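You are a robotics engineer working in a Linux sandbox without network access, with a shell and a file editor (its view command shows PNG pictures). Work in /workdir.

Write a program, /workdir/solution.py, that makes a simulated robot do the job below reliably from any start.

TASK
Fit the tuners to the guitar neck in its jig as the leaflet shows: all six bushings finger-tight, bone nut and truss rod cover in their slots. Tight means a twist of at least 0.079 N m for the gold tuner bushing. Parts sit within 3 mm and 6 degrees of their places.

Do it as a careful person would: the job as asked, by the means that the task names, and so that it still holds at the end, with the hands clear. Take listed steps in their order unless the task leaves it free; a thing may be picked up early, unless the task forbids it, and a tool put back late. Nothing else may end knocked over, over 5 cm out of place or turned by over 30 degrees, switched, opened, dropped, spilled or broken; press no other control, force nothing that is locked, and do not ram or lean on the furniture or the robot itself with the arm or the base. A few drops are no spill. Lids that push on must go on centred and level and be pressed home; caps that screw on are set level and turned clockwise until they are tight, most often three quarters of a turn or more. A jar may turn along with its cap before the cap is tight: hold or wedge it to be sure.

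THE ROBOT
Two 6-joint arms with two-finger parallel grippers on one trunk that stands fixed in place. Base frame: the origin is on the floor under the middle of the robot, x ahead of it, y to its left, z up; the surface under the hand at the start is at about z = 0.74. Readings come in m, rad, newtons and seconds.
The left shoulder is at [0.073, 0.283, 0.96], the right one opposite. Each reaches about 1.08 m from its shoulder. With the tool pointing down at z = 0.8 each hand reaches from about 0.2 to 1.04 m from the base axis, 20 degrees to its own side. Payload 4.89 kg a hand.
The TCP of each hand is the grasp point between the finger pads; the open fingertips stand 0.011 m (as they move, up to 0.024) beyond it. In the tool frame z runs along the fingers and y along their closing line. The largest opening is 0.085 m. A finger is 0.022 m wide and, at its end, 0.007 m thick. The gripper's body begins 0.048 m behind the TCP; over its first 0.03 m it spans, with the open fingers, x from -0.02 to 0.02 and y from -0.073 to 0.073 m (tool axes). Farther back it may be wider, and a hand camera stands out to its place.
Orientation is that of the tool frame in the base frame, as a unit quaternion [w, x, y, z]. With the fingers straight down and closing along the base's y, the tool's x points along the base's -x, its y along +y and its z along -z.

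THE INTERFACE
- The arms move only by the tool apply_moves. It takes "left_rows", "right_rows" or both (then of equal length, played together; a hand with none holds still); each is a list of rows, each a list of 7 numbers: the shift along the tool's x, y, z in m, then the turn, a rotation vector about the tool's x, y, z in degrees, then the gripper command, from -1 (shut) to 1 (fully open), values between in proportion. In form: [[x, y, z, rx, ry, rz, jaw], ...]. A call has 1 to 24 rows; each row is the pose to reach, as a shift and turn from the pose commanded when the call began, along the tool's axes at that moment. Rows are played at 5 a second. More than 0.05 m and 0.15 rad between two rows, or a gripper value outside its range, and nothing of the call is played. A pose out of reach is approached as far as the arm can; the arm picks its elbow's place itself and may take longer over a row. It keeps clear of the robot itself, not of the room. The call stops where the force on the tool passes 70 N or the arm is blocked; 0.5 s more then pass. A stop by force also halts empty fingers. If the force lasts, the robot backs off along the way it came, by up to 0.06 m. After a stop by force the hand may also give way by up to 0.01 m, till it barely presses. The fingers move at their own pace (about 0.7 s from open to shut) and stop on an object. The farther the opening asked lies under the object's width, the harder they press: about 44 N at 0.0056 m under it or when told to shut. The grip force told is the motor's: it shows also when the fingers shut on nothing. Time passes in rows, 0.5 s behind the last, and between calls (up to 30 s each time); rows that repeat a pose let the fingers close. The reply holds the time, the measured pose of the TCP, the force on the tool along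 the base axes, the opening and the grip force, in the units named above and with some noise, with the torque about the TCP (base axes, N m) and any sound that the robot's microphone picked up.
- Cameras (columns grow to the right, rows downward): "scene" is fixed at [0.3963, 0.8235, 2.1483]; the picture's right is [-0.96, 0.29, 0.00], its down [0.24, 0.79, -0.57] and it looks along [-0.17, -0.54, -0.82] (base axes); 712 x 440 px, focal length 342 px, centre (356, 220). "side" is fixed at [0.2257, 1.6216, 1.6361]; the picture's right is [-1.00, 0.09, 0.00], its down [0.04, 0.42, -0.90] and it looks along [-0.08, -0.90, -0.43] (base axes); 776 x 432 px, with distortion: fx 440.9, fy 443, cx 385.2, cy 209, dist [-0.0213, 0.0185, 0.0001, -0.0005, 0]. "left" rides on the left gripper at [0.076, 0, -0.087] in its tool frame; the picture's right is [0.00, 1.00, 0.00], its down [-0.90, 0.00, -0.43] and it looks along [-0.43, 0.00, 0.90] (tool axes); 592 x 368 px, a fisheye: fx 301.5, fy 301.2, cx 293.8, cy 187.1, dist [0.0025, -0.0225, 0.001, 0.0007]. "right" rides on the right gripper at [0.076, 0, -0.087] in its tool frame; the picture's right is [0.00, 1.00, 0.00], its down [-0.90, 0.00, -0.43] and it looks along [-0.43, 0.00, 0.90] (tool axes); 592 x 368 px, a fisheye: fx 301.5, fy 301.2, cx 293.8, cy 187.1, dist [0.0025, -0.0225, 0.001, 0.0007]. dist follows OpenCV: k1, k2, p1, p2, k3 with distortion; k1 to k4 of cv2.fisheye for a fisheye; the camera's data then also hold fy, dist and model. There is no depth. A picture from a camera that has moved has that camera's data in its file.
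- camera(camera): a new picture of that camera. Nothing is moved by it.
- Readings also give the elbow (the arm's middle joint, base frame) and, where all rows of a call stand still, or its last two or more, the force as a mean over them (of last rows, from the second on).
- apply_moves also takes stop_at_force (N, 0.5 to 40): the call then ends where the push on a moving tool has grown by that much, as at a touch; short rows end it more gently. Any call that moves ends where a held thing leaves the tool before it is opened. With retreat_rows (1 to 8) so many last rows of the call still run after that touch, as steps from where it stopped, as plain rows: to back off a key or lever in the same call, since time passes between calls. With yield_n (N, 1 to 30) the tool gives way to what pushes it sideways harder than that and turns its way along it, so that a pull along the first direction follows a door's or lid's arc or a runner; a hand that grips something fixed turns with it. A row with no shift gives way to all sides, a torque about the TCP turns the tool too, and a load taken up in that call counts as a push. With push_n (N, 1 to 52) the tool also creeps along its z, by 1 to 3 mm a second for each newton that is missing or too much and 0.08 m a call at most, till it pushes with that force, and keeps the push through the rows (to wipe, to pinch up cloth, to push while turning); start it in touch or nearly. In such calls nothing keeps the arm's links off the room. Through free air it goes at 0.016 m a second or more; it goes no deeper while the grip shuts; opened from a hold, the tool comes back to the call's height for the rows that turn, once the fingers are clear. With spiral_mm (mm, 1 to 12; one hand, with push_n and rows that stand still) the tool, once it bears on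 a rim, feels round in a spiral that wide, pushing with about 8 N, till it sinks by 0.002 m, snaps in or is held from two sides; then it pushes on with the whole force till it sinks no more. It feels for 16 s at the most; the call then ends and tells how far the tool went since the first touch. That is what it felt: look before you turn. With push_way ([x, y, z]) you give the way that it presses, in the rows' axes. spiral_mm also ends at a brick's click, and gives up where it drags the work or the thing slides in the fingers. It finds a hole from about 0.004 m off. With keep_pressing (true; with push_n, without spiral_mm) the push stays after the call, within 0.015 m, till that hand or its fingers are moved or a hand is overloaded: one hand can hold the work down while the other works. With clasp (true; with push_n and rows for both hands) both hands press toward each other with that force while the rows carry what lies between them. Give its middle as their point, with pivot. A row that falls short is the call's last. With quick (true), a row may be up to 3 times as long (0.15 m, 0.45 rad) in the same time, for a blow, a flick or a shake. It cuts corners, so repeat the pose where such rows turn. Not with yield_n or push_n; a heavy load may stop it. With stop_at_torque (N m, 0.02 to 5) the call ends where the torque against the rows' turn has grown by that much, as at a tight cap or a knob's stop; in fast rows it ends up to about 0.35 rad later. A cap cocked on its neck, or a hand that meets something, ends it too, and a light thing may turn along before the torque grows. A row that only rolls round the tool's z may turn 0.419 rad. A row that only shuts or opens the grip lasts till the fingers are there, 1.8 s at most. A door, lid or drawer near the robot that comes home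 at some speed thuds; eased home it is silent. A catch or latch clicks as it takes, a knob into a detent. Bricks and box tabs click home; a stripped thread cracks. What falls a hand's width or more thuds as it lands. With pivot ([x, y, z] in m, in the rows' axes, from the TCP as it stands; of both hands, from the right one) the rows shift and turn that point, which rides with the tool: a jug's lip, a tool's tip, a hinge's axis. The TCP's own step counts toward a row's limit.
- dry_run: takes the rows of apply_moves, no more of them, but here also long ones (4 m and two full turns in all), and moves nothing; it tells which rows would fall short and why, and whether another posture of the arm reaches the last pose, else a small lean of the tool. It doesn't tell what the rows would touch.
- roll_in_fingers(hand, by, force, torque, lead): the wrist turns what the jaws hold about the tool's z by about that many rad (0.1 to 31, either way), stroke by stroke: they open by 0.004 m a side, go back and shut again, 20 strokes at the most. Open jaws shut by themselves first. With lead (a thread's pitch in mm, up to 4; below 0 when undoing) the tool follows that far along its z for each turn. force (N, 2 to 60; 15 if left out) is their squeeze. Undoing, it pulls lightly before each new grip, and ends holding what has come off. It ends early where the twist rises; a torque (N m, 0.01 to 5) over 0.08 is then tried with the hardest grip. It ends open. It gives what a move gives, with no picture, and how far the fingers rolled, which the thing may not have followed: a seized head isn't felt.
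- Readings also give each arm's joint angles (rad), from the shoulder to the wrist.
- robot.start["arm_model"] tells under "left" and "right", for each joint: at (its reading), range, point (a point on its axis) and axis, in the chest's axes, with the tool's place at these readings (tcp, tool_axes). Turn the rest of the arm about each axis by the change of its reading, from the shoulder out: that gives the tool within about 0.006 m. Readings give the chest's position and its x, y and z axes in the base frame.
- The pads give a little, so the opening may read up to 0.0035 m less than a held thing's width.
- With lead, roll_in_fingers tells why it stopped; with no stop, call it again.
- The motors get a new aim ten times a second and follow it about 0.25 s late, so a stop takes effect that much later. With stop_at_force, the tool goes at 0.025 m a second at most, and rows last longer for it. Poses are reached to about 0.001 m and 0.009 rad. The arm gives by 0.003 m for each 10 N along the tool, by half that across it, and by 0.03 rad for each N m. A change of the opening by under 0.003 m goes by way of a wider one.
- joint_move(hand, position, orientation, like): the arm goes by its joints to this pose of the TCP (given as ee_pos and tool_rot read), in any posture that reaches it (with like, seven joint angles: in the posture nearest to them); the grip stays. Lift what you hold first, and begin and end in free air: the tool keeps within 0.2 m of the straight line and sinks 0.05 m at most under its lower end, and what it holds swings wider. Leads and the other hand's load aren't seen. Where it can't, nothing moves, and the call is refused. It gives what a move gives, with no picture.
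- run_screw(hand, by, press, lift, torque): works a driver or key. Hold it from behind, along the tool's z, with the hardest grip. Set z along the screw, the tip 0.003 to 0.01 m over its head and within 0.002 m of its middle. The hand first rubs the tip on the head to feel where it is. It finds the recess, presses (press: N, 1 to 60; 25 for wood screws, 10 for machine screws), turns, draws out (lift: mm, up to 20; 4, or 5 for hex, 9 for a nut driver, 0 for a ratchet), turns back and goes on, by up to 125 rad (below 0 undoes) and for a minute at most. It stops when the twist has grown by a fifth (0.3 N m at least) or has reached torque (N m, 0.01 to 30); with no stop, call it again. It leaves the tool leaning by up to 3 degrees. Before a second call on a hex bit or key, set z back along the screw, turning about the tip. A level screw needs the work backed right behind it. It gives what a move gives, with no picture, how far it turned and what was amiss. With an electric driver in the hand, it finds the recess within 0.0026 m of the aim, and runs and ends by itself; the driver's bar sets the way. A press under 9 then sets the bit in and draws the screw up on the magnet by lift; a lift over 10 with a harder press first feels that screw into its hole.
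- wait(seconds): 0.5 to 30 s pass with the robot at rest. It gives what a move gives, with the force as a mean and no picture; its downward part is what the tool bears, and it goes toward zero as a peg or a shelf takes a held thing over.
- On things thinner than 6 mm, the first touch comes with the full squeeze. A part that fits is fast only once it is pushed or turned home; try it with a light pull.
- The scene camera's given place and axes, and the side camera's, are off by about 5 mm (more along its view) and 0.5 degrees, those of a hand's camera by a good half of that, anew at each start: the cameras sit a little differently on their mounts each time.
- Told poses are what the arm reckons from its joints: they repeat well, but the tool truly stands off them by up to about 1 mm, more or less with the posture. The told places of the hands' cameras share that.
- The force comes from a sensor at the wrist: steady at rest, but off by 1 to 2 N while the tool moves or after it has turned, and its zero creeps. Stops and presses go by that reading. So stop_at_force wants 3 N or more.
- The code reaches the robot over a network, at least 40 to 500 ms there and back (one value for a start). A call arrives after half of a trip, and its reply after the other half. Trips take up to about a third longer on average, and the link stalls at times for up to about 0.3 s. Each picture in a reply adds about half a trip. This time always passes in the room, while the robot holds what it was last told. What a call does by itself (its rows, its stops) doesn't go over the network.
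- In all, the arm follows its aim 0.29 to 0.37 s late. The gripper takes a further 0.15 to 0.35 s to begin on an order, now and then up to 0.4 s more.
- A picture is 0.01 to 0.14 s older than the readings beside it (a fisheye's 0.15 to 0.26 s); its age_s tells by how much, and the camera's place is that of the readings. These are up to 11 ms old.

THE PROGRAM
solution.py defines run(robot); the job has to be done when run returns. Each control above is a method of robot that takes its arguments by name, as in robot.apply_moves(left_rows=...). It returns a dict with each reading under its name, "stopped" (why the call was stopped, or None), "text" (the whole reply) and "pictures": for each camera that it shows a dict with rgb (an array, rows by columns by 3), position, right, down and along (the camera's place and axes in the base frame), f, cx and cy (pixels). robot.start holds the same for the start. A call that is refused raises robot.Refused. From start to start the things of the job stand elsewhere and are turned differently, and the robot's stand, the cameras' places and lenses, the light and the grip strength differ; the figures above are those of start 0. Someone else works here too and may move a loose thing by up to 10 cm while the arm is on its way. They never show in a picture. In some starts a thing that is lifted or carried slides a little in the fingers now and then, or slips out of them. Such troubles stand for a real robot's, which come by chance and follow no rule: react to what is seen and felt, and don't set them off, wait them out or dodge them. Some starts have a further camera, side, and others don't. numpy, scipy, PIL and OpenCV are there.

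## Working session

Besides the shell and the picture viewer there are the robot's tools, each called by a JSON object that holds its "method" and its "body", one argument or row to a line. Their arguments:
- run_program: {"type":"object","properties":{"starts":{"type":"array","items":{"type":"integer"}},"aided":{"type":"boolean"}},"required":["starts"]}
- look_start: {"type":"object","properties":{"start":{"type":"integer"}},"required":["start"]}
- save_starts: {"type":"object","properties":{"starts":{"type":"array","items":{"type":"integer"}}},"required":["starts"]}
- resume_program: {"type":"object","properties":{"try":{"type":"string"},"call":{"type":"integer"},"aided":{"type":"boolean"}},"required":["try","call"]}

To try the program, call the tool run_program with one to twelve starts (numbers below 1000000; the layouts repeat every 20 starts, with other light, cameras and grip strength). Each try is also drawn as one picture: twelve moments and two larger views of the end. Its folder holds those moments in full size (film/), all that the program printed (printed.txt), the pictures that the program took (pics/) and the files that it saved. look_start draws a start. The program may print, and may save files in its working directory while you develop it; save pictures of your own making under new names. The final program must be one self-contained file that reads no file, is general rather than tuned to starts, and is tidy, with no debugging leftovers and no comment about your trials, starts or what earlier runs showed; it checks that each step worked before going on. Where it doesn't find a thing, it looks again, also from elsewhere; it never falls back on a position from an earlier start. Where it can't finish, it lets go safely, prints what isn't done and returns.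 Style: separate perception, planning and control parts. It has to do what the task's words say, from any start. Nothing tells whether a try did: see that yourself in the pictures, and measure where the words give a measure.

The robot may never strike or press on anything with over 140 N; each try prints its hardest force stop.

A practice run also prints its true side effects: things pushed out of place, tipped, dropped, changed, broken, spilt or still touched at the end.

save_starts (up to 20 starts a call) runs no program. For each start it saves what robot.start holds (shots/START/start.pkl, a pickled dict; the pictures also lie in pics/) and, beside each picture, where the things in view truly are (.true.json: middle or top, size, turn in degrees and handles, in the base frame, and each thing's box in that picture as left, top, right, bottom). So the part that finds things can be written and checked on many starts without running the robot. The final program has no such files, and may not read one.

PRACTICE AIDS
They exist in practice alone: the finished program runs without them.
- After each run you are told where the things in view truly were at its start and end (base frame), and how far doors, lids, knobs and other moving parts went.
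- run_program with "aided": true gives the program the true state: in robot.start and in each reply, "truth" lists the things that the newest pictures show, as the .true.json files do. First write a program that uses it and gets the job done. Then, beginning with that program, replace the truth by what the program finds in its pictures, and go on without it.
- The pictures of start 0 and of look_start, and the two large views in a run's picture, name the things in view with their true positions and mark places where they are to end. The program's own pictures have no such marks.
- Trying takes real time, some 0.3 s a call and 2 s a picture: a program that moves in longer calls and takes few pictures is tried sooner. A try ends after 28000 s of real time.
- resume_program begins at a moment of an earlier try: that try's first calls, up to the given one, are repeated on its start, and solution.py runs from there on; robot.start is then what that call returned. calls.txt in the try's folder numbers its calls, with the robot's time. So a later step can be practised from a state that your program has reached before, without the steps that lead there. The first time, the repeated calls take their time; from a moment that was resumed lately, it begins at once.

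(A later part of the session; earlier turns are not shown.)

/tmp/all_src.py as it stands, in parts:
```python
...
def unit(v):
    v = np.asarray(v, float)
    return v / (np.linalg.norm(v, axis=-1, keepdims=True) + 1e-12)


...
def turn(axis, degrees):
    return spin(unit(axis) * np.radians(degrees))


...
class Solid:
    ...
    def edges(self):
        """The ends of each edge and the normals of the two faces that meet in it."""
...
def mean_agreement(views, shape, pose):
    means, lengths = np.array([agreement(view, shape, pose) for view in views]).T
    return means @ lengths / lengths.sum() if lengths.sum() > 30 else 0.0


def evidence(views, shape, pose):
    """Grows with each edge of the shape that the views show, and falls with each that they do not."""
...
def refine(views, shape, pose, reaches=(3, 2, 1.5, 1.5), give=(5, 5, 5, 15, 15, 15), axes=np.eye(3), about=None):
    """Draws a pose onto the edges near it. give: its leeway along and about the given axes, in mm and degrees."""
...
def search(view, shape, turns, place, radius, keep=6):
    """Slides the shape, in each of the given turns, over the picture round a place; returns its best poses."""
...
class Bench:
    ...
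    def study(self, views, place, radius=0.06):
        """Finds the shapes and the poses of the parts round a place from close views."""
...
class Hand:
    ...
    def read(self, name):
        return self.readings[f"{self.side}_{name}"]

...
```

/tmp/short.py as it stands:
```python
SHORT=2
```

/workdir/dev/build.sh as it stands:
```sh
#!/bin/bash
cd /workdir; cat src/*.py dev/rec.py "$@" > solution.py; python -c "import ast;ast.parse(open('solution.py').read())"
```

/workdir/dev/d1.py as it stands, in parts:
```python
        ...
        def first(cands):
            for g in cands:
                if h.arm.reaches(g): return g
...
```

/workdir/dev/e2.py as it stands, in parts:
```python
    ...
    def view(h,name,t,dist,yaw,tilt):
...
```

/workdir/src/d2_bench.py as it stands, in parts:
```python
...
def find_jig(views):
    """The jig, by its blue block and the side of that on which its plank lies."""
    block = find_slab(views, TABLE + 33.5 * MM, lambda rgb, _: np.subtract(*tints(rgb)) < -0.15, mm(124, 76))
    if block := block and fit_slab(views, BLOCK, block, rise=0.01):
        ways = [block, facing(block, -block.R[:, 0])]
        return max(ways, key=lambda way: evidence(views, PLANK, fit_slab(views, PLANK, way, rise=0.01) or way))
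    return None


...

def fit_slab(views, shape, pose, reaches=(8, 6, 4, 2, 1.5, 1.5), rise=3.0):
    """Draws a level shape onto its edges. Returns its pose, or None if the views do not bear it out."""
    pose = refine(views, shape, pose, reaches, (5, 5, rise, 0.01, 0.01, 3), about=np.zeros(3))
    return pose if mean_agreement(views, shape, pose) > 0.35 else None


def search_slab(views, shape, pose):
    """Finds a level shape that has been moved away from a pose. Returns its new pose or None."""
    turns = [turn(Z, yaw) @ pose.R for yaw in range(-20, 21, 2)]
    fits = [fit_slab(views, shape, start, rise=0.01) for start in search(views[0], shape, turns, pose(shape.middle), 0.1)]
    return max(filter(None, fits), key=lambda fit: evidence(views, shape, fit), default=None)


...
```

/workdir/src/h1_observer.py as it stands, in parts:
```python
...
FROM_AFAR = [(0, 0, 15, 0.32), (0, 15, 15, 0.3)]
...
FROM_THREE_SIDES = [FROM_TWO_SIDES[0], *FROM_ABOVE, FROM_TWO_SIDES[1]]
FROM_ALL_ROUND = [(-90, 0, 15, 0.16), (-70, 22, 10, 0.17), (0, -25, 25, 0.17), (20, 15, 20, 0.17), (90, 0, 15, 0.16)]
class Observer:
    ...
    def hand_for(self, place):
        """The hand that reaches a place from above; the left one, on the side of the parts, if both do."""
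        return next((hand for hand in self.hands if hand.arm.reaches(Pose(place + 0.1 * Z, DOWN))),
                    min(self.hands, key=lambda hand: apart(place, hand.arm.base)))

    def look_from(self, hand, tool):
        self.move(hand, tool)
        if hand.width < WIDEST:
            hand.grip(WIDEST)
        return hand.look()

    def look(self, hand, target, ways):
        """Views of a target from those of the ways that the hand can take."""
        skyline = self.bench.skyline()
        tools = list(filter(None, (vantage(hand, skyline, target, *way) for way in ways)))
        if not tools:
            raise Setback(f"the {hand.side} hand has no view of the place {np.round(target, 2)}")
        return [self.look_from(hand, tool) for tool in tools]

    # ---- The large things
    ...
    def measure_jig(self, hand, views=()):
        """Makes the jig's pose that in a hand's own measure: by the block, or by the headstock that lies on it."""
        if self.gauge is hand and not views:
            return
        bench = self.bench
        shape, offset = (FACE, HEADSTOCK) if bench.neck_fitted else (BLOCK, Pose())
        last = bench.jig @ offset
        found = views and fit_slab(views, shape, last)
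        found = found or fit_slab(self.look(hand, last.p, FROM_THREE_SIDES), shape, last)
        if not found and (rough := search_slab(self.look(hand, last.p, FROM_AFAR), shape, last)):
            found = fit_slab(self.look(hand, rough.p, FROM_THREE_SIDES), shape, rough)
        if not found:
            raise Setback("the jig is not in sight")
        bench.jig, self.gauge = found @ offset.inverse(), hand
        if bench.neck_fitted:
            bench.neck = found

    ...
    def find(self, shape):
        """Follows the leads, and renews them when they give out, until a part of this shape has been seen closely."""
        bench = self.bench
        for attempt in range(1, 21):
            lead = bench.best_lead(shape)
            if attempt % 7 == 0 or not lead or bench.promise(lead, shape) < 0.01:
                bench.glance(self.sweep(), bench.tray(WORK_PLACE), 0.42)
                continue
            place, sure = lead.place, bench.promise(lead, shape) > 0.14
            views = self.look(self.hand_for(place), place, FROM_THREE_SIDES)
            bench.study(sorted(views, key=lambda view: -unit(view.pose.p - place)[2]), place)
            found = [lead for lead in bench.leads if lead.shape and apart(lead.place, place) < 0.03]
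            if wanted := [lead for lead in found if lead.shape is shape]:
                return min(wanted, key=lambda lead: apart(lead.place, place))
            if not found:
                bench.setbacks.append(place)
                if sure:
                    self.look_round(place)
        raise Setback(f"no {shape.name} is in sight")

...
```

```bash
cd /workdir; python - <<'EOF'
def sub(path, old, new, count=1):
    s=open(path).read(); assert old in s, (path, old); open(path,'w').write(s.replace(old,new,count))
sub('src/d2_bench.py','''def fit_slab(views, shape, pose, reaches=(8, 6, 4, 2, 1.5, 1.5), rise=3.0):
    """Draws a level shape onto its edges. Returns its pose, or None if the views do not bear it out."""
    pose = refine(views, shape, pose, reaches, (5, 5, rise, 0.01, 0.01, 3), about=np.zeros(3))
    return pose if mean_agreement(views, shape, pose) > 0.35 else None
''','''def fit_slab(views, shape, pose, rise=0.01, least=0.35):
    """Draws a level shape onto its edges. Returns its pose, or None if the views agree with it less than they must."""
    pose = refine(views, shape, pose, (8, 6, 4, 2, 1.5, 1.5), (5, 5, rise, 0.01, 0.01, 3), about=np.zeros(3))
    return pose if mean_agreement(views, shape, pose) > least else None
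''')
sub('src/d2_bench.py','''    """Finds a level shape that has been moved away from a pose. Returns its new pose or None."""
    turns = [turn(Z, yaw) @ pose.R for yaw in range(-20, 21, 2)]
    fits = [fit_slab(views, shape, start, rise=0.01) for start in search(views[0], shape, turns, pose(shape.middle), 0.1)]
    return max(filter(None, fits), key=lambda fit: evidence(views, shape, fit), default=None)
''','''    """The best pose of a level shape that may have been moved away from a pose."""
    turns = [turn(Z, yaw) @ pose.R for yaw in range(-20, 21, 2)]
    starts = [pose, *search(views[0], shape, turns, pose(shape.middle), 0.08)]
    fits = filter(None, (fit_slab(views, shape, start) for start in starts))
    return max(fits, key=lambda fit: mean_agreement(views, shape, fit), default=pose)
''')
for f in('src/d2_bench.py','src/h1_observer.py','src/h3_neck.py'):
    s=open(f).read(); s=s.replace(', rise=0.01)',')').replace('def fit_slab(views, shape, pose, least','def fit_slab(views, shape, pose, rise=0.01, least'); open(f,'w').write(s)
sub('src/h1_observer.py','''        found = views and fit_slab(views, shape, last)
        found = found or fit_slab(self.look(hand, last.p, FROM_THREE_SIDES), shape, last)
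        if not found and (rough := search_slab(self.look(hand, last.p, FROM_AFAR), shape, last)):
            found = fit_slab(self.look(hand, rough.p, FROM_THREE_SIDES), shape, rough)
''','''        found = views and fit_slab(views, shape, last, rise=3, least=0.43)
        for ways in (FROM_THREE_SIDES, FROM_AFAR, FROM_ALL_ROUND):
            if not found:
                views = self.look(hand, last.p, ways)
                last = search_slab(views, shape, last)
                found = ways is not FROM_AFAR and fit_slab(views, shape, last, rise=3, least=0.4)
''')
sub('src/h1_observer.py','''        """Views of a target from those of the ways that the hand can take."""''','''        """Views of a target from those of the ways that the hand can take, the steepest first."""''')
sub('src/h1_observer.py','''        return [self.look_from(hand, tool) for tool in tools]
''','''        views = [self.look_from(hand, tool) for tool in tools]
        return sorted(views, key=lambda view: -unit(view.pose.p - target)[2])
''')
sub('src/h1_observer.py','''            views = self.look(self.hand_for(place), place, FROM_THREE_SIDES)
            bench.study(sorted(views, key=lambda view: -unit(view.pose.p - place)[2]), place)
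''','''            bench.study(self.look(self.hand_for(place), place, FROM_THREE_SIDES), place)
''')
EOF
grep -n "fit_slab" src/*.py; dev/build.sh /tmp/short.py
```

```text
src/d2_bench.py:40:    if block := block and fit_slab(views, BLOCK, block):
src/d2_bench.py:42:        return max(ways, key=lambda way: evidence(views, PLANK, fit_slab(views, PLANK, way) or way))
src/d2_bench.py:51:def fit_slab(views, shape, pose, rise=0.01, least=0.35):
src/d2_bench.py:61:    fits = filter(None, (fit_slab(views, shape, start) for start in starts))
src/h1_observer.py:73:        bench.tray = fit_slab(views, TRAY_TOP, bench.tray) or bench.tray
src/h1_observer.py:125:        found = views and fit_slab(views, shape, last, rise=3, least=0.43)
src/h1_observer.py:130:                found = ways is not FROM_AFAR and fit_slab(views, shape, last, rise=3, least=0.4)
src/h3_neck.py:33:        plank = fit_slab(self.look_along(seat), PLANK, self.bench.jig)
src/h3_neck.py:113:        neck, plank = fit_fretboard(views, neck), fit_slab(views, PLANK, self.bench.jig)
```

{"method": "run_program", "body": {
  "starts": [20,21,24,26,28,30,31,36,39,29,32,34],
  "aided": true
}}

```text
start 20: the program ran to its end; ended at 1267 s after 579 calls; force stops 0; side effects: none; picture: runs/023_start20/film.png
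truly, at the start (base frame, m): maple guitar neck middle [0.624, -0.249, 0.776], turned -92.0 degrees; tuner middle [0.641, 0.307, 0.76], turned 45.0 degrees; tuner middle [0.809, 0.119, 0.77], turned 60.0 degrees; tuner middle [0.708, 0.253, 0.77], turned 52.0 degrees; tuner middle [0.867, 0.233, 0.77], turned -90.0 degrees; tuner middle [0.702, 0.316, 0.76], turned 24.0 degrees; tuner middle [0.941, 0.206, 0.76], turned 135.0 degrees; slotted bone nut middle [0.614, 0.223, 0.758], turned 0.0 degrees; cream truss rod cover middle [0.787, 0.319, 0.745], turned 58.0 degrees; gold tuner bushing middle [0.613, 0.124, 0.755], turned -104.0 degrees; gold tuner bushing middle [0.793, 0.241, 0.755], turned 19.0 degrees; gold tuner bushing middle [0.847, 0.289, 0.745], turned -61.0 degrees; gold tuner bushing middle [0.923, 0.14, 0.747], turned 5.0 degrees; neck board middle [0.624, -0.255, 0.752], turned -92.0 degrees; tuner jig middle [0.8, -0.262, 0.768], turned -90.0 degrees; red tuner board middle [0.75, 0.187, 0.749], turned -90.0 degrees
truly, at the end (base frame, m): maple guitar neck middle [0.801, -0.257, 0.794], turned -90.0 degrees; tuner middle [0.835, -0.006, 0.789], turned 91.0 degrees; tuner middle [0.834, -0.045, 0.789], turned 86.0 degrees; tuner middle [0.766, -0.045, 0.789], turned -90.0 degrees; tuner middle [0.766, -0.007, 0.789], turned -90.0 degrees; tuner middle [0.834, 0.031, 0.789], turned 90.0 degrees; tuner middle [0.766, 0.031, 0.789], turned -90.0 degrees; slotted bone nut middle [0.8, -0.107, 0.805], turned -90.0 degrees; cream truss rod cover middle [0.8, -0.076, 0.795], turned -90.0 degrees; gold tuner bushing middle [0.779, -0.007, 0.804], turned -150.0 degrees; gold tuner bushing middle [0.821, 0.031, 0.804], turned 165.0 degrees; gold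 tuner bushing middle [0.779, 0.031, 0.804], turned -28.0 degrees; gold tuner bushing middle [0.821, -0.044, 0.798], turned -110.0 degrees; gold tuner bushing middle [0.78, -0.045, 0.804], turned -160.0 degrees; gold tuner bushing middle [0.821, -0.006, 0.804], turned 106.0 degrees; neck board middle [0.624, -0.255, 0.752], turned -92.0 degrees
All is fitted.
sim 1267 s, calls 579, pics 178, cpu 43, real 1694

start 21: the program ran to its end; ended at 130 s after 83 calls; force stops 0; side effects: none; picture: runs/023_start21/film.png
truly, at the start (base frame, m): maple guitar neck middle [0.519, -0.21, 0.776], turned -90.0 degrees; tuner middle [0.758, 0.277, 0.77], turned 38.0 degrees; tuner middle [0.621, 0.27, 0.77], turned 101.0 degrees; tuner middle [0.844, 0.304, 0.75], turned -74.0 degrees; tuner middle [0.847, 0.355, 0.76], turned 162.0 degrees; tuner middle [0.526, 0.131, 0.751], turned 92.0 degrees; tuner middle [0.581, 0.206, 0.77], turned 65.0 degrees; slotted bone nut middle [0.514, 0.273, 0.758], turned 0.0 degrees; cream truss rod cover middle [0.461, 0.19, 0.745], turned -17.0 degrees; gold tuner bushing middle [0.607, 0.308, 0.755], turned -136.0 degrees; gold tuner bushing middle [0.599, 0.136, 0.745], turned -98.0 degrees; gold tuner bushing middle [0.968, 0.224, 0.745], turned -178.0 degrees; gold tuner bushing middle [0.668, 0.318, 0.745], turned 16.0 degrees; gold tuner bushing middle [0.611, -0.03, 0.745], turned 169.0 degrees; gold tuner bushing middle [0.757, 0.341, 0.745], turned 73.0 degrees; neck board middle [0.518, -0.216, 0.752], turned -90.0 degrees
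truly, at the end (base frame, m): maple guitar neck middle [0.519, -0.21, 0.776], turned -90.0 degrees; tuner middle [0.758, 0.277, 0.77], turned 38.0 degrees; tuner middle [0.621, 0.27, 0.77], turned 101.0 degrees; tuner middle [0.844, 0.304, 0.75], turned -74.0 degrees; tuner middle [0.847, 0.355, 0.76], turned 162.0 degrees; tuner middle [0.526, 0.131, 0.751], turned 92.0 degrees; tuner middle [0.581, 0.206, 0.77], turned 65.0 degrees; slotted bone nut middle [0.514, 0.273, 0.758], turned 0.0 degrees; cream truss rod cover middle [0.461, 0.19, 0.745], turned -17.0 degrees; gold tuner bushing middle [0.607, 0.308, 0.755], turned -136.0 degrees; gold tuner bushing middle [0.599, 0.136, 0.745], turned -98.0 degrees; gold tuner bushing middle [0.968, 0.224, 0.745], turned -178.0 degrees; gold tuner bushing middle [0.668, 0.318, 0.745], turned 16.0 degrees; gold tuner bushing middle [0.611, -0.03, 0.745], turned 169.0 degrees; gold tuner bushing middle [0.757, 0.341, 0.745], turned 73.0 degrees; neck board middle [0.518, -0.216, 0.752], turned -90.0 degrees
Setback with the look over the bench: the jig is not in sight
Setback with the look over the bench: the jig is not in sight
Setback with the look over the bench: the jig is not in sight
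Setback with the look over the bench: the right camera does not make out the headstock's rings
Not done: the look over the bench, the tuners, the neck, the bushings, the bone nut, the truss rod cover, the last check
sim 130 s, calls 83, pics 37, cpu 7, real 195

start 24: the program ran to its end; ended at 1314 s after 635 calls; force stops 0; side effects: none; picture: runs/023_start24/film.png
truly, at the start (base frame, m): maple guitar neck middle [0.563, -0.238, 0.776], turned -89.0 degrees; tuner middle [0.807, 0.39, 0.76], turned 7.0 degrees; tuner middle [0.577, 0.216, 0.77], turned 82.0 degrees; tuner middle [0.653, 0.228, 0.77], turned 87.0 degrees; tuner middle [0.747, 0.423, 0.76], turned -94.0 degrees; tuner middle [0.603, 0.319, 0.77], turned -107.0 degrees; tuner middle [0.791, 0.019, 0.76], turned 13.0 degrees; slotted bone nut middle [0.514, 0.323, 0.758], turned 0.0 degrees; cream truss rod cover middle [0.549, 0.418, 0.745], turned 30.0 degrees; gold tuner bushing middle [0.471, 0.227, 0.745], turned 53.0 degrees; gold tuner bushing middle [0.801, 0.219, 0.755], turned -71.0 degrees; gold tuner bushing middle [0.817, 0.293, 0.747], turned -86.0 degrees; gold tuner bushing middle [0.506, 0.218, 0.755], turned 54.0 degrees; gold tuner bushing middle [0.616, 0.174, 0.745], turned -171.0 degrees; gold tuner bushing middle [0.668, 0.425, 0.745], turned -115.0 degrees; red tuner board middle [0.65, 0.287, 0.749], turned -90.0 degrees
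truly, at the end (base frame, m): maple guitar neck middle [0.7, -0.157, 0.794], turned -90.0 degrees; tuner middle [0.666, 0.093, 0.789], turned -90.0 degrees; tuner middle [0.735, 0.094, 0.789], turned 90.0 degrees; tuner middle [0.734, 0.055, 0.789], turned 88.0 degrees; tuner middle [0.666, 0.132, 0.789], turned -90.0 degrees; tuner middle [0.666, 0.056, 0.789], turned -90.0 degrees; tuner middle [0.734, 0.132, 0.789], turned 90.0 degrees; slotted bone nut middle [0.702, -0.007, 0.805], turned -90.0 degrees; cream truss rod cover middle [0.7, 0.025, 0.795], turned -91.0 degrees; gold tuner bushing middle [0.721, 0.132, 0.804], turned 47.0 degrees; gold tuner bushing middle [0.679, 0.093, 0.804], turned -73.0 degrees; gold tuner bushing middle [0.68, 0.132, 0.804], turned 104.0 degrees; gold tuner bushing middle [0.722, 0.094, 0.804], turned -15.0 degrees; gold tuner bushing middle [0.721, 0.056, 0.798], turned 134.0 degrees; gold tuner bushing middle [0.679, 0.056, 0.804], turned -135.0 degrees; neck board middle [0.563, -0.244, 0.752], turned -89.0 degrees
Setback with the bushings: the bushing is not where it was
Setback with the bushings: the fingers closed to 6.9 mm at a bushing
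Setback with the bushings: the bushing has left the fingers
Setback with the bushings: the fingers closed to 6.9 mm at a bushing
All is fitted.
sim 1314 s, calls 635, pics 194, cpu 43, real 1832

start 26: the program ran to its end; ended at 1266 s after 664 calls; force stops 0; side effects: none; picture: runs/023_start26/film.png
truly, at the start (base frame, m): maple guitar neck middle [0.563, -0.214, 0.776], turned -90.0 degrees; tuner middle [0.597, 0.333, 0.77], turned 175.0 degrees; tuner middle [0.869, 0.345, 0.76], turned 5.0 degrees; tuner middle [0.747, 0.389, 0.76], turned 159.0 degrees; tuner middle [0.744, 0.29, 0.77], turned 21.0 degrees; tuner middle [0.502, 0.4, 0.76], turned 166.0 degrees; tuner middle [0.85, 0.359, 0.75], turned -70.0 degrees; slotted bone nut middle [0.514, 0.323, 0.758], turned 0.0 degrees; cream truss rod cover middle [0.512, 0.215, 0.755], turned 91.0 degrees; gold tuner bushing middle [0.913, 0.311, 0.745], turned -41.0 degrees; gold tuner bushing middle [0.475, 0.074, 0.745], turned 127.0 degrees; gold tuner bushing middle [0.463, -0.08, 0.745], turned -99.0 degrees; gold tuner bushing middle [0.509, 0.273, 0.755], turned -68.0 degrees; gold tuner bushing middle [0.612, 0.197, 0.745], turned 30.0 degrees; gold tuner bushing middle [0.472, 0.181, 0.745], turned 164.0 degrees; neck board middle [0.562, -0.22, 0.752], turned -90.0 degrees
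truly, at the end (base frame, m): maple guitar neck middle [0.7, -0.157, 0.794], turned -90.0 degrees; tuner middle [0.666, 0.056, 0.789], turned -91.0 degrees; tuner middle [0.734, 0.131, 0.789], turned 90.0 degrees; tuner middle [0.666, 0.093, 0.789], turned -90.0 degrees; tuner middle [0.734, 0.055, 0.789], turned 86.0 degrees; tuner middle [0.734, 0.094, 0.789], turned 91.0 degrees; tuner middle [0.665, 0.132, 0.789], turned -90.0 degrees; slotted bone nut middle [0.7, -0.006, 0.805], turned -90.0 degrees; cream truss rod cover middle [0.7, 0.024, 0.795], turned 90.0 degrees; gold tuner bushing middle [0.721, 0.094, 0.804], turned -77.0 degrees; gold tuner bushing middle [0.679, 0.132, 0.804], turned 104.0 degrees; gold tuner bushing middle [0.679, 0.093, 0.804], turned -150.0 degrees; gold tuner bushing middle [0.721, 0.056, 0.798], turned -53.0 degrees; gold tuner bushing middle [0.721, 0.131, 0.804], turned -74.0 degrees; gold tuner bushing middle [0.679, 0.056, 0.804], turned 151.0 degrees; red tuner board middle [0.651, 0.287, 0.749], turned -90.0 degrees
Setback with the look over the bench: the right hand has no view of the place [ 0.45 -0.12  0.85]
Setback with the look over the bench: the right camera does not make out the headstock's rings
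Setback with the look over the bench: the right camera does not make out the headstock's rings
All is fitted.
sim 1266 s, calls 664, pics 218, cpu 58, real 1756

start 28: the program ran to its end; ended at 1195 s after 587 calls; force stops 0; side effects: none; picture: runs/023_start28/film.png
truly, at the start (base frame, m): maple guitar neck middle [0.568, -0.448, 0.776], turned -90.0 degrees; tuner middle [0.529, 0.136, 0.76], turned 179.0 degrees; tuner middle [0.641, 0.227, 0.76], turned -130.0 degrees; tuner middle [0.726, 0.167, 0.763], turned -37.0 degrees; tuner middle [0.799, 0.111, 0.77], turned 29.0 degrees; tuner middle [0.888, -0.05, 0.76], turned -2.0 degrees; tuner middle [0.893, 0.084, 0.76], turned 95.0 degrees; slotted bone nut middle [0.564, 0.123, 0.758], turned 0.0 degrees; cream truss rod cover middle [0.514, -0.045, 0.745], turned -110.0 degrees; gold tuner bushing middle [0.58, 0.256, 0.745], turned 105.0 degrees; gold tuner bushing middle [0.928, 0.166, 0.745], turned -144.0 degrees; gold tuner bushing middle [0.977, 0.206, 0.745], turned 46.0 degrees; gold tuner bushing middle [0.727, 0.003, 0.745], turned -54.0 degrees; gold tuner bushing middle [0.66, -0.002, 0.745], turned 83.0 degrees; gold tuner bushing middle [0.66, -0.073, 0.745], turned -111.0 degrees; red tuner board middle [0.7, 0.087, 0.749], turned -90.0 degrees
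truly, at the end (base frame, m): maple guitar neck middle [0.751, -0.357, 0.794], turned -90.0 degrees; tuner middle [0.784, -0.106, 0.789], turned 91.0 degrees; tuner middle [0.716, -0.068, 0.789], turned -91.0 degrees; tuner middle [0.716, -0.106, 0.789], turned -91.0 degrees; tuner middle [0.716, -0.143, 0.789], turned -94.0 degrees; tuner middle [0.784, -0.145, 0.789], turned 89.0 degrees; tuner middle [0.784, -0.068, 0.789], turned 91.0 degrees; slotted bone nut middle [0.75, -0.207, 0.805], turned -90.0 degrees; cream truss rod cover middle [0.75, -0.175, 0.795], turned 90.0 degrees; gold tuner bushing middle [0.729, -0.144, 0.798], turned 53.0 degrees; gold tuner bushing middle [0.771, -0.106, 0.804], turned -149.0 degrees; gold tuner bushing middle [0.729, -0.106, 0.804], turned -90.0 degrees; gold tuner bushing middle [0.771, -0.144, 0.804], turned 45.0 degrees; gold tuner bushing middle [0.729, -0.068, 0.804], turned -16.0 degrees; gold tuner bushing middle [0.771, -0.068, 0.804], turned -150.0 degrees; neck board middle [0.568, -0.454, 0.752], turned -90.0 degrees
Setback with the tuners: the left hand was stopped: stopped in row 1 (left hand): the held thing left the tool; the commanded pose is now the measured one
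All is fitted.
sim 1195 s, calls 587, pics 171, cpu 44, real 1683

start 30: the program ran to its end; ended at 90 s after 65 calls; force stops 0; side effects: none; picture: runs/023_start30/film.png
truly, at the start (base frame, m): maple guitar neck middle [0.504, -0.333, 0.776], turned -92.0 degrees; tuner middle [0.553, 0.229, 0.771], turned 128.0 degrees; tuner middle [0.817, 0.135, 0.76], turned 119.0 degrees; tuner middle [0.751, 0.09, 0.762], turned 19.0 degrees; tuner middle [0.773, 0.207, 0.76], turned 5.0 degrees; tuner middle [0.725, 0.254, 0.77], turned 159.0 degrees; tuner middle [0.495, 0.309, 0.76], turned 19.0 degrees; slotted bone nut middle [0.464, 0.223, 0.758], turned 0.0 degrees; cream truss rod cover middle [0.411, -0.002, 0.745], turned -175.0 degrees; gold tuner bushing middle [0.678, 0.138, 0.755], turned 12.0 degrees; gold tuner bushing middle [0.403, 0.202, 0.745], turned -34.0 degrees; gold tuner bushing middle [0.448, 0.097, 0.745], turned 0.0 degrees; gold tuner bushing middle [0.632, 0.289, 0.745], turned 128.0 degrees; gold tuner bushing middle [0.496, 0.158, 0.755], turned -174.0 degrees; gold tuner bushing middle [0.414, 0.132, 0.745], turned -95.0 degrees; red tuner board middle [0.6, 0.187, 0.749], turned -90.0 degrees
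truly, at the end (base frame, m): maple guitar neck middle [0.504, -0.333, 0.776], turned -92.0 degrees; tuner middle [0.553, 0.229, 0.771], turned 128.0 degrees; tuner middle [0.817, 0.135, 0.76], turned 119.0 degrees; tuner middle [0.751, 0.09, 0.762], turned 19.0 degrees; tuner middle [0.773, 0.207, 0.76], turned 5.0 degrees; tuner middle [0.725, 0.254, 0.77], turned 159.0 degrees; tuner middle [0.495, 0.309, 0.76], turned 19.0 degrees; slotted bone nut middle [0.464, 0.223, 0.758], turned 0.0 degrees; cream truss rod cover middle [0.411, -0.002, 0.745], turned -175.0 degrees; gold tuner bushing middle [0.678, 0.138, 0.755], turned 12.0 degrees; gold tuner bushing middle [0.448, 0.097, 0.745], turned 0.0 degrees; gold tuner bushing middle [0.632, 0.289, 0.745], turned 128.0 degrees; gold tuner bushing middle [0.496, 0.158, 0.755], turned -174.0 degrees; gold tuner bushing middle [0.414, 0.132, 0.745], turned -95.0 degrees; neck board middle [0.504, -0.339, 0.752], turned -92.0 degrees; tuner jig middle [0.65, -0.262, 0.768], turned -90.0 degrees
Setback with the look over the bench: the jig is not in sight
Setback with the look over the bench: the jig is not in sight
Setback with the look over the bench: the jig is not in sight
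Setback with the look over the bench: the jig is not in sight
Not done: the look over the bench, the tuners, the neck, the bushings, the bone nut, the truss rod cover, the last check
sim 90 s, calls 65, pics 28, cpu 3, real 146

start 31: the program ran to its end; ended at 1353 s after 662 calls; force stops 0; side effects: none; picture: runs/023_start31/film.png
truly, at the start (base frame, m): maple guitar neck middle [0.525, -0.213, 0.776], turned -90.0 degrees; tuner middle [0.652, 0.306, 0.77], turned -109.0 degrees; tuner middle [0.838, 0.231, 0.76], turned -105.0 degrees; tuner middle [0.604, 0.187, 0.771], turned -128.0 degrees; tuner middle [0.832, 0.326, 0.75], turned -63.0 degrees; tuner middle [0.687, 0.374, 0.76], turned 27.0 degrees; tuner middle [0.551, 0.376, 0.76], turned -145.0 degrees; slotted bone nut middle [0.514, 0.273, 0.758], turned 0.0 degrees; cream truss rod cover middle [0.514, 0.202, 0.757], turned -90.0 degrees; gold tuner bushing middle [0.555, 0.177, 0.755], turned 179.0 degrees; gold tuner bushing middle [0.607, 0.104, 0.745], turned -58.0 degrees; gold tuner bushing middle [0.558, 0.334, 0.745], turned 104.0 degrees; gold tuner bushing middle [0.494, 0.333, 0.745], turned 71.0 degrees; gold tuner bushing middle [0.814, 0.154, 0.745], turned -13.0 degrees; gold tuner bushing middle [0.789, 0.09, 0.745], turned -73.0 degrees; tuner jig middle [0.7, -0.212, 0.768], turned -90.0 degrees
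truly, at the end (base frame, m): maple guitar neck middle [0.701, -0.207, 0.794], turned -90.0 degrees; tuner middle [0.666, 0.043, 0.789], turned -90.0 degrees; tuner middle [0.666, 0.081, 0.789], turned -90.0 degrees; tuner middle [0.666, 0.005, 0.789], turned -90.0 degrees; tuner middle [0.734, 0.082, 0.789], turned 90.0 degrees; tuner middle [0.734, 0.005, 0.789], turned 86.0 degrees; tuner middle [0.734, 0.044, 0.789], turned 90.0 degrees; slotted bone nut middle [0.7, -0.056, 0.805], turned -89.0 degrees; cream truss rod cover middle [0.7, -0.025, 0.795], turned -90.0 degrees; gold tuner bushing middle [0.721, 0.006, 0.798], turned 80.0 degrees; gold tuner bushing middle [0.679, 0.081, 0.804], turned -90.0 degrees; gold tuner bushing middle [0.679, 0.005, 0.804], turned 31.0 degrees; gold tuner bushing middle [0.721, 0.044, 0.804], turned 105.0 degrees; gold tuner bushing middle [0.679, 0.043, 0.804], turned 28.0 degrees; gold tuner bushing middle [0.721, 0.082, 0.804], turned -76.0 degrees; neck board middle [0.525, -0.219, 0.752], turned -90.0 degrees
Setback with the truss rod cover: the fingers closed to 6.7 mm at a cover
All is fitted.
sim 1353 s, calls 662, pics 197, cpu 53, real 1862

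start 36: the program ran to its end; ended at 1526 s after 811 calls; force stops 0; side effects: none; picture: runs/023_start36/film.png
truly, at the start (base frame, m): maple guitar neck middle [0.535, -0.263, 0.776], turned -91.0 degrees; tuner middle [0.524, 0.326, 0.76], turned 138.0 degrees; tuner middle [0.634, 0.333, 0.76], turned 98.0 degrees; tuner middle [0.58, 0.298, 0.76], turned 1.0 degrees; tuner middle [0.853, 0.14, 0.75], turned -59.0 degrees; tuner middle [0.754, 0.29, 0.75], turned -25.0 degrees; tuner middle [0.817, -0.026, 0.76], turned 68.0 degrees; slotted bone nut middle [0.514, 0.223, 0.758], turned 0.0 degrees; cream truss rod cover middle [0.473, 0.151, 0.745], turned -82.0 degrees; gold tuner bushing middle [0.921, 0.2, 0.745], turned 63.0 degrees; gold tuner bushing middle [0.682, 0.118, 0.755], turned -173.0 degrees; gold tuner bushing middle [0.658, 0.271, 0.745], turned 23.0 degrees; gold tuner bushing middle [0.947, 0.292, 0.745], turned 146.0 degrees; gold tuner bushing middle [0.627, 0.124, 0.755], turned 107.0 degrees; gold tuner bushing middle [0.613, -0.082, 0.745], turned -170.0 degrees; neck board middle [0.535, -0.269, 0.752], turned -91.0 degrees
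truly, at the end (base frame, m): maple guitar neck middle [0.7, -0.256, 0.794], turned -90.0 degrees; tuner middle [0.735, -0.007, 0.789], turned 90.0 degrees; tuner middle [0.666, -0.044, 0.789], turned -90.0 degrees; tuner middle [0.734, -0.045, 0.789], turned 87.0 degrees; tuner middle [0.665, 0.032, 0.789], turned -90.0 degrees; tuner middle [0.666, -0.006, 0.789], turned -91.0 degrees; tuner middle [0.735, 0.031, 0.789], turned 90.0 degrees; slotted bone nut middle [0.7, -0.106, 0.805], turned -90.0 degrees; cream truss rod cover middle [0.7, -0.075, 0.795], turned -91.0 degrees; gold tuner bushing middle [0.722, -0.007, 0.804], turned 31.0 degrees; gold tuner bushing middle [0.721, -0.044, 0.798], turned -125.0 degrees; gold tuner bushing middle [0.679, -0.006, 0.804], turned -76.0 degrees; gold tuner bushing middle [0.721, 0.031, 0.804], turned 105.0 degrees; gold tuner bushing middle [0.679, -0.045, 0.804], turned 91.0 degrees; gold tuner bushing middle [0.679, 0.032, 0.804], turned 164.0 degrees; neck board middle [0.535, -0.269, 0.752], turned -91.0 degrees
Setback with the tuners: the left hand was stopped: stopped in row 20 (left hand): the held thing left the tool; the commanded pose is now the measured one
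Setback with the tuners: the left hand was stopped: stopped in row 7 (left hand): the held thing left the tool; the commanded pose is now the measured one
Setback with the tuners: the left hand was stopped: stopped in row 13 (left hand): the held thing left the tool; the commanded pose is now the measured one
Setback with the tuners: the tuner does not go into its seat
All is fitted.
sim 1526 s, calls 811, pics 244, cpu 64, real 2076

start 39: the program ran to its end; ended at 1310 s after 681 calls; force stops 0; side effects: none; picture: runs/023_start39/film.png
truly, at the start (base frame, m): maple guitar neck middle [0.555, -0.196, 0.776], turned -89.0 degrees; tuner middle [0.733, 0.351, 0.75], turned -40.0 degrees; tuner middle [0.723, 0.212, 0.77], turned 96.0 degrees; tuner middle [0.842, 0.242, 0.76], turned 81.0 degrees; tuner middle [0.788, 0.183, 0.77], turned -8.0 degrees; tuner middle [0.779, 0.294, 0.77], turned -55.0 degrees; tuner middle [0.462, 0.11, 0.76], turned -17.0 degrees; slotted bone nut middle [0.509, 0.27, 0.758], turned 1.0 degrees; cream truss rod cover middle [0.544, 0.42, 0.745], turned 118.0 degrees; gold tuner bushing middle [0.585, 0.326, 0.745], turned 82.0 degrees; gold tuner bushing middle [0.727, 0.15, 0.747], turned -14.0 degrees; gold tuner bushing middle [0.609, 0.211, 0.755], turned -51.0 degrees; gold tuner bushing middle [0.478, 0.216, 0.747], turned -2.0 degrees; gold tuner bushing middle [0.735, 0.394, 0.745], turned 166.0 degrees; gold tuner bushing middle [0.832, 0.141, 0.745], turned 43.0 degrees; neck board middle [0.554, -0.202, 0.752], turned -89.0 degrees
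truly, at the end (base frame, m): maple guitar neck middle [0.7, -0.206, 0.794], turned -90.0 degrees; tuner middle [0.666, 0.082, 0.789], turned -90.0 degrees; tuner middle [0.734, 0.005, 0.789], turned 86.0 degrees; tuner middle [0.735, 0.043, 0.789], turned 90.0 degrees; tuner middle [0.666, 0.005, 0.789], turned -90.0 degrees; tuner middle [0.666, 0.044, 0.789], turned -90.0 degrees; tuner middle [0.734, 0.081, 0.789], turned 90.0 degrees; slotted bone nut middle [0.7, -0.056, 0.805], turned -90.0 degrees; cream truss rod cover middle [0.7, -0.025, 0.795], turned 91.0 degrees; gold tuner bushing middle [0.679, 0.044, 0.804], turned -15.0 degrees; gold tuner bushing middle [0.721, 0.081, 0.804], turned -134.0 degrees; gold tuner bushing middle [0.721, 0.006, 0.798], turned -172.0 degrees; gold tuner bushing middle [0.722, 0.043, 0.804], turned 140.0 degrees; gold tuner bushing middle [0.679, 0.005, 0.804], turned 144.0 degrees; gold tuner bushing middle [0.679, 0.082, 0.804], turned 47.0 degrees
Setback with the bushings: the bushing is not where it was
All is fitted.
sim 1310 s, calls 681, pics 222, cpu 59, real 1837

start 29: the program ran to its end; ended at 1566 s after 695 calls; force stops 0; side effects: none; picture: runs/023_start29/film.png
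truly, at the start (base frame, m): maple guitar neck middle [0.517, -0.345, 0.776], turned -91.0 degrees; tuner middle [0.573, 0.211, 0.77], turned -160.0 degrees; tuner middle [0.458, 0.262, 0.76], turned -71.0 degrees; tuner middle [0.631, 0.247, 0.76], turned 155.0 degrees; tuner middle [0.698, 0.262, 0.76], turned 164.0 degrees; tuner middle [0.774, 0.225, 0.76], turned 81.0 degrees; tuner middle [0.788, 0.085, 0.75], turned -71.0 degrees; slotted bone nut middle [0.464, 0.173, 0.758], turned 0.0 degrees; cream truss rod cover middle [0.43, 0.157, 0.747], turned -154.0 degrees; gold tuner bushing middle [0.88, 0.114, 0.745], turned 91.0 degrees; gold tuner bushing middle [0.421, -0.144, 0.745], turned -121.0 degrees; gold tuner bushing middle [0.413, 0.11, 0.745], turned -21.0 degrees; gold tuner bushing middle [0.766, 0.157, 0.747], turned -89.0 degrees; gold tuner bushing middle [0.764, -0.1, 0.745], turned -10.0 degrees; gold tuner bushing middle [0.442, 0.068, 0.755], turned -43.0 degrees; tuner jig middle [0.65, -0.312, 0.768], turned -90.0 degrees
truly, at the end (base frame, m): maple guitar neck middle [0.65, -0.306, 0.794], turned -90.0 degrees; tuner middle [0.684, -0.095, 0.789], turned 86.0 degrees; tuner middle [0.616, -0.094, 0.789], turned -90.0 degrees; tuner middle [0.684, -0.056, 0.789], turned 90.0 degrees; tuner middle [0.616, -0.019, 0.789], turned -89.0 degrees; tuner middle [0.684, -0.019, 0.789], turned 90.0 degrees; tuner middle [0.616, -0.056, 0.789], turned -90.0 degrees; slotted bone nut middle [0.65, -0.156, 0.805], turned -90.0 degrees; cream truss rod cover middle [0.65, -0.125, 0.795], turned -90.0 degrees; gold tuner bushing middle [0.671, -0.019, 0.804], turned 105.0 degrees; gold tuner bushing middle [0.629, -0.056, 0.804], turned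 -151.0 degrees; gold tuner bushing middle [0.671, -0.094, 0.798], turned -66.0 degrees; gold tuner bushing middle [0.671, -0.056, 0.804], turned 18.0 degrees; gold tuner bushing middle [0.629, -0.019, 0.804], turned -30.0 degrees; gold tuner bushing middle [0.629, -0.094, 0.804], turned -90.0 degrees; neck board middle [0.517, -0.351, 0.752], turned -91.0 degrees
Setback with the tuners: the left hand was stopped: stopped in row 8 (left hand): the held thing left the tool; the commanded pose is now the measured one
Setback with the truss rod cover: the fingers closed to 0.0 mm at a cover
All is fitted.
sim 1565 s, calls 695, pics 221, cpu 54, real 2008

start 32: the program ran to its end; ended at 1208 s after 545 calls; force stops 0; side effects: none; picture: runs/023_start32/film.png
truly, at the start (base frame, m): maple guitar neck middle [0.654, -0.316, 0.776], turned -92.0 degrees; tuner middle [0.778, 0.195, 0.77], turned -25.0 degrees; tuner middle [0.84, 0.246, 0.76], turned -96.0 degrees; tuner middle [0.752, 0.064, 0.77], turned 25.0 degrees; tuner middle [0.907, -0.004, 0.76], turned -107.0 degrees; tuner middle [0.923, 0.06, 0.763], turned -157.0 degrees; tuner middle [0.932, 0.136, 0.763], turned 94.0 degrees; slotted bone nut middle [0.614, 0.173, 0.758], turned 0.0 degrees; cream truss rod cover middle [0.634, 0.088, 0.756], turned 148.0 degrees; gold tuner bushing middle [0.567, -0.052, 0.745], turned -23.0 degrees; gold tuner bushing middle [0.568, -0.151, 0.745], turned -80.0 degrees; gold tuner bushing middle [0.682, 0.245, 0.745], turned -46.0 degrees; gold tuner bushing middle [0.73, 0.244, 0.745], turned -159.0 degrees; gold tuner bushing middle [0.837, 0.132, 0.755], turned 170.0 degrees; gold tuner bushing middle [0.657, 0.339, 0.745],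 turned 14.0 degrees; neck board middle [0.653, -0.322, 0.752], turned -92.0 degrees
truly, at the end (base frame, m): maple guitar neck middle [0.801, -0.306, 0.794], turned -90.0 degrees; tuner middle [0.766, -0.093, 0.789], turned -94.0 degrees; tuner middle [0.766, -0.018, 0.789], turned -90.0 degrees; tuner middle [0.766, -0.056, 0.789], turned -90.0 degrees; tuner middle [0.834, -0.056, 0.789], turned 90.0 degrees; tuner middle [0.834, -0.094, 0.789], turned 90.0 degrees; slotted bone nut middle [0.8, -0.156, 0.805], turned -90.0 degrees; cream truss rod cover middle [0.8, -0.125, 0.795], turned -90.0 degrees; gold tuner bushing middle [0.821, -0.056, 0.804], turned -14.0 degrees; gold tuner bushing middle [0.821, -0.094, 0.804], turned -46.0 degrees; gold tuner bushing middle [0.779, -0.056, 0.804], turned -90.0 degrees; gold tuner bushing middle [0.821, -0.018, 0.804], turned 165.0 degrees; gold tuner bushing middle [0.779, -0.018, 0.804], turned 165.0 degrees; gold tuner bushing middle [0.779, -0.094, 0.798], turned -62.0 degrees; neck board middle [0.653, -0.322, 0.752], turned -92.0 degrees
All is fitted.
sim 1208 s, calls 545, pics 173, cpu 40, real 1621

start 34: the program ran to its end; ended at 1187 s after 591 calls; force stops 0; side effects: none; picture: runs/023_start34/film.png
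truly, at the start (base frame, m): maple guitar neck middle [0.653, -0.326, 0.776], turned -89.0 degrees; tuner middle [0.828, 0.084, 0.77], turned -40.0 degrees; tuner middle [0.568, 0.089, 0.76], turned -151.0 degrees; tuner middle [0.941, 0.195, 0.76], turned 42.0 degrees; tuner middle [0.814, 0.275, 0.76], turned 103.0 degrees; tuner middle [0.619, 0.274, 0.76], turned -119.0 degrees; tuner middle [0.841, 0.186, 0.77], turned -46.0 degrees; slotted bone nut middle [0.614, 0.173, 0.758], turned 0.0 degrees; cream truss rod cover middle [0.565, -0.194, 0.745], turned 54.0 degrees; gold tuner bushing middle [0.781, 0.054, 0.745], turned -109.0 degrees; gold tuner bushing middle [0.711, 0.03, 0.745], turned -143.0 degrees; gold tuner bushing middle [0.714, 0.138, 0.755], turned -27.0 degrees; gold tuner bushing middle [0.892, 0.199, 0.755], turned -178.0 degrees; gold tuner bushing middle [0.802, 0.337, 0.745], turned -166.0 degrees; gold tuner bushing middle [0.904, -0.157, 0.745], turned -139.0 degrees; neck board middle [0.652, -0.332, 0.752], turned -89.0 degrees
truly, at the end (base frame, m): maple guitar neck middle [0.8, -0.306, 0.794], turned -90.0 degrees; tuner middle [0.766, -0.056, 0.789], turned -90.0 degrees; tuner middle [0.766, -0.019, 0.789], turned -89.0 degrees; tuner middle [0.835, -0.018, 0.789], turned 91.0 degrees; tuner middle [0.834, -0.095, 0.789], turned 90.0 degrees; tuner middle [0.834, -0.056, 0.789], turned 91.0 degrees; tuner middle [0.766, -0.093, 0.789], turned -94.0 degrees; slotted bone nut middle [0.8, -0.156, 0.805], turned -90.0 degrees; cream truss rod cover middle [0.8, -0.125, 0.795], turned -90.0 degrees; gold tuner bushing middle [0.821, -0.056, 0.804], turned 135.0 degrees; gold tuner bushing middle [0.779, -0.056, 0.804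], turned -149.0 degrees; gold tuner bushing middle [0.821, -0.018, 0.804], turned -16.0 degrees; gold tuner bushing middle [0.779, -0.019, 0.804], turned 167.0 degrees; gold tuner bushing middle [0.779, -0.094, 0.798], turned 120.0 degrees; gold tuner bushing middle [0.821, -0.095, 0.804], turned -106.0 degrees; neck board middle [0.652, -0.332, 0.752], turned -89.0 degrees
Setback with the bushings: the left hand was stopped: stopped in row 9 (left hand): the held thing left the tool; the commanded pose is now the measured one
All is fitted.
sim 1187 s, calls 591, pics 186, cpu 45, real 1701
```

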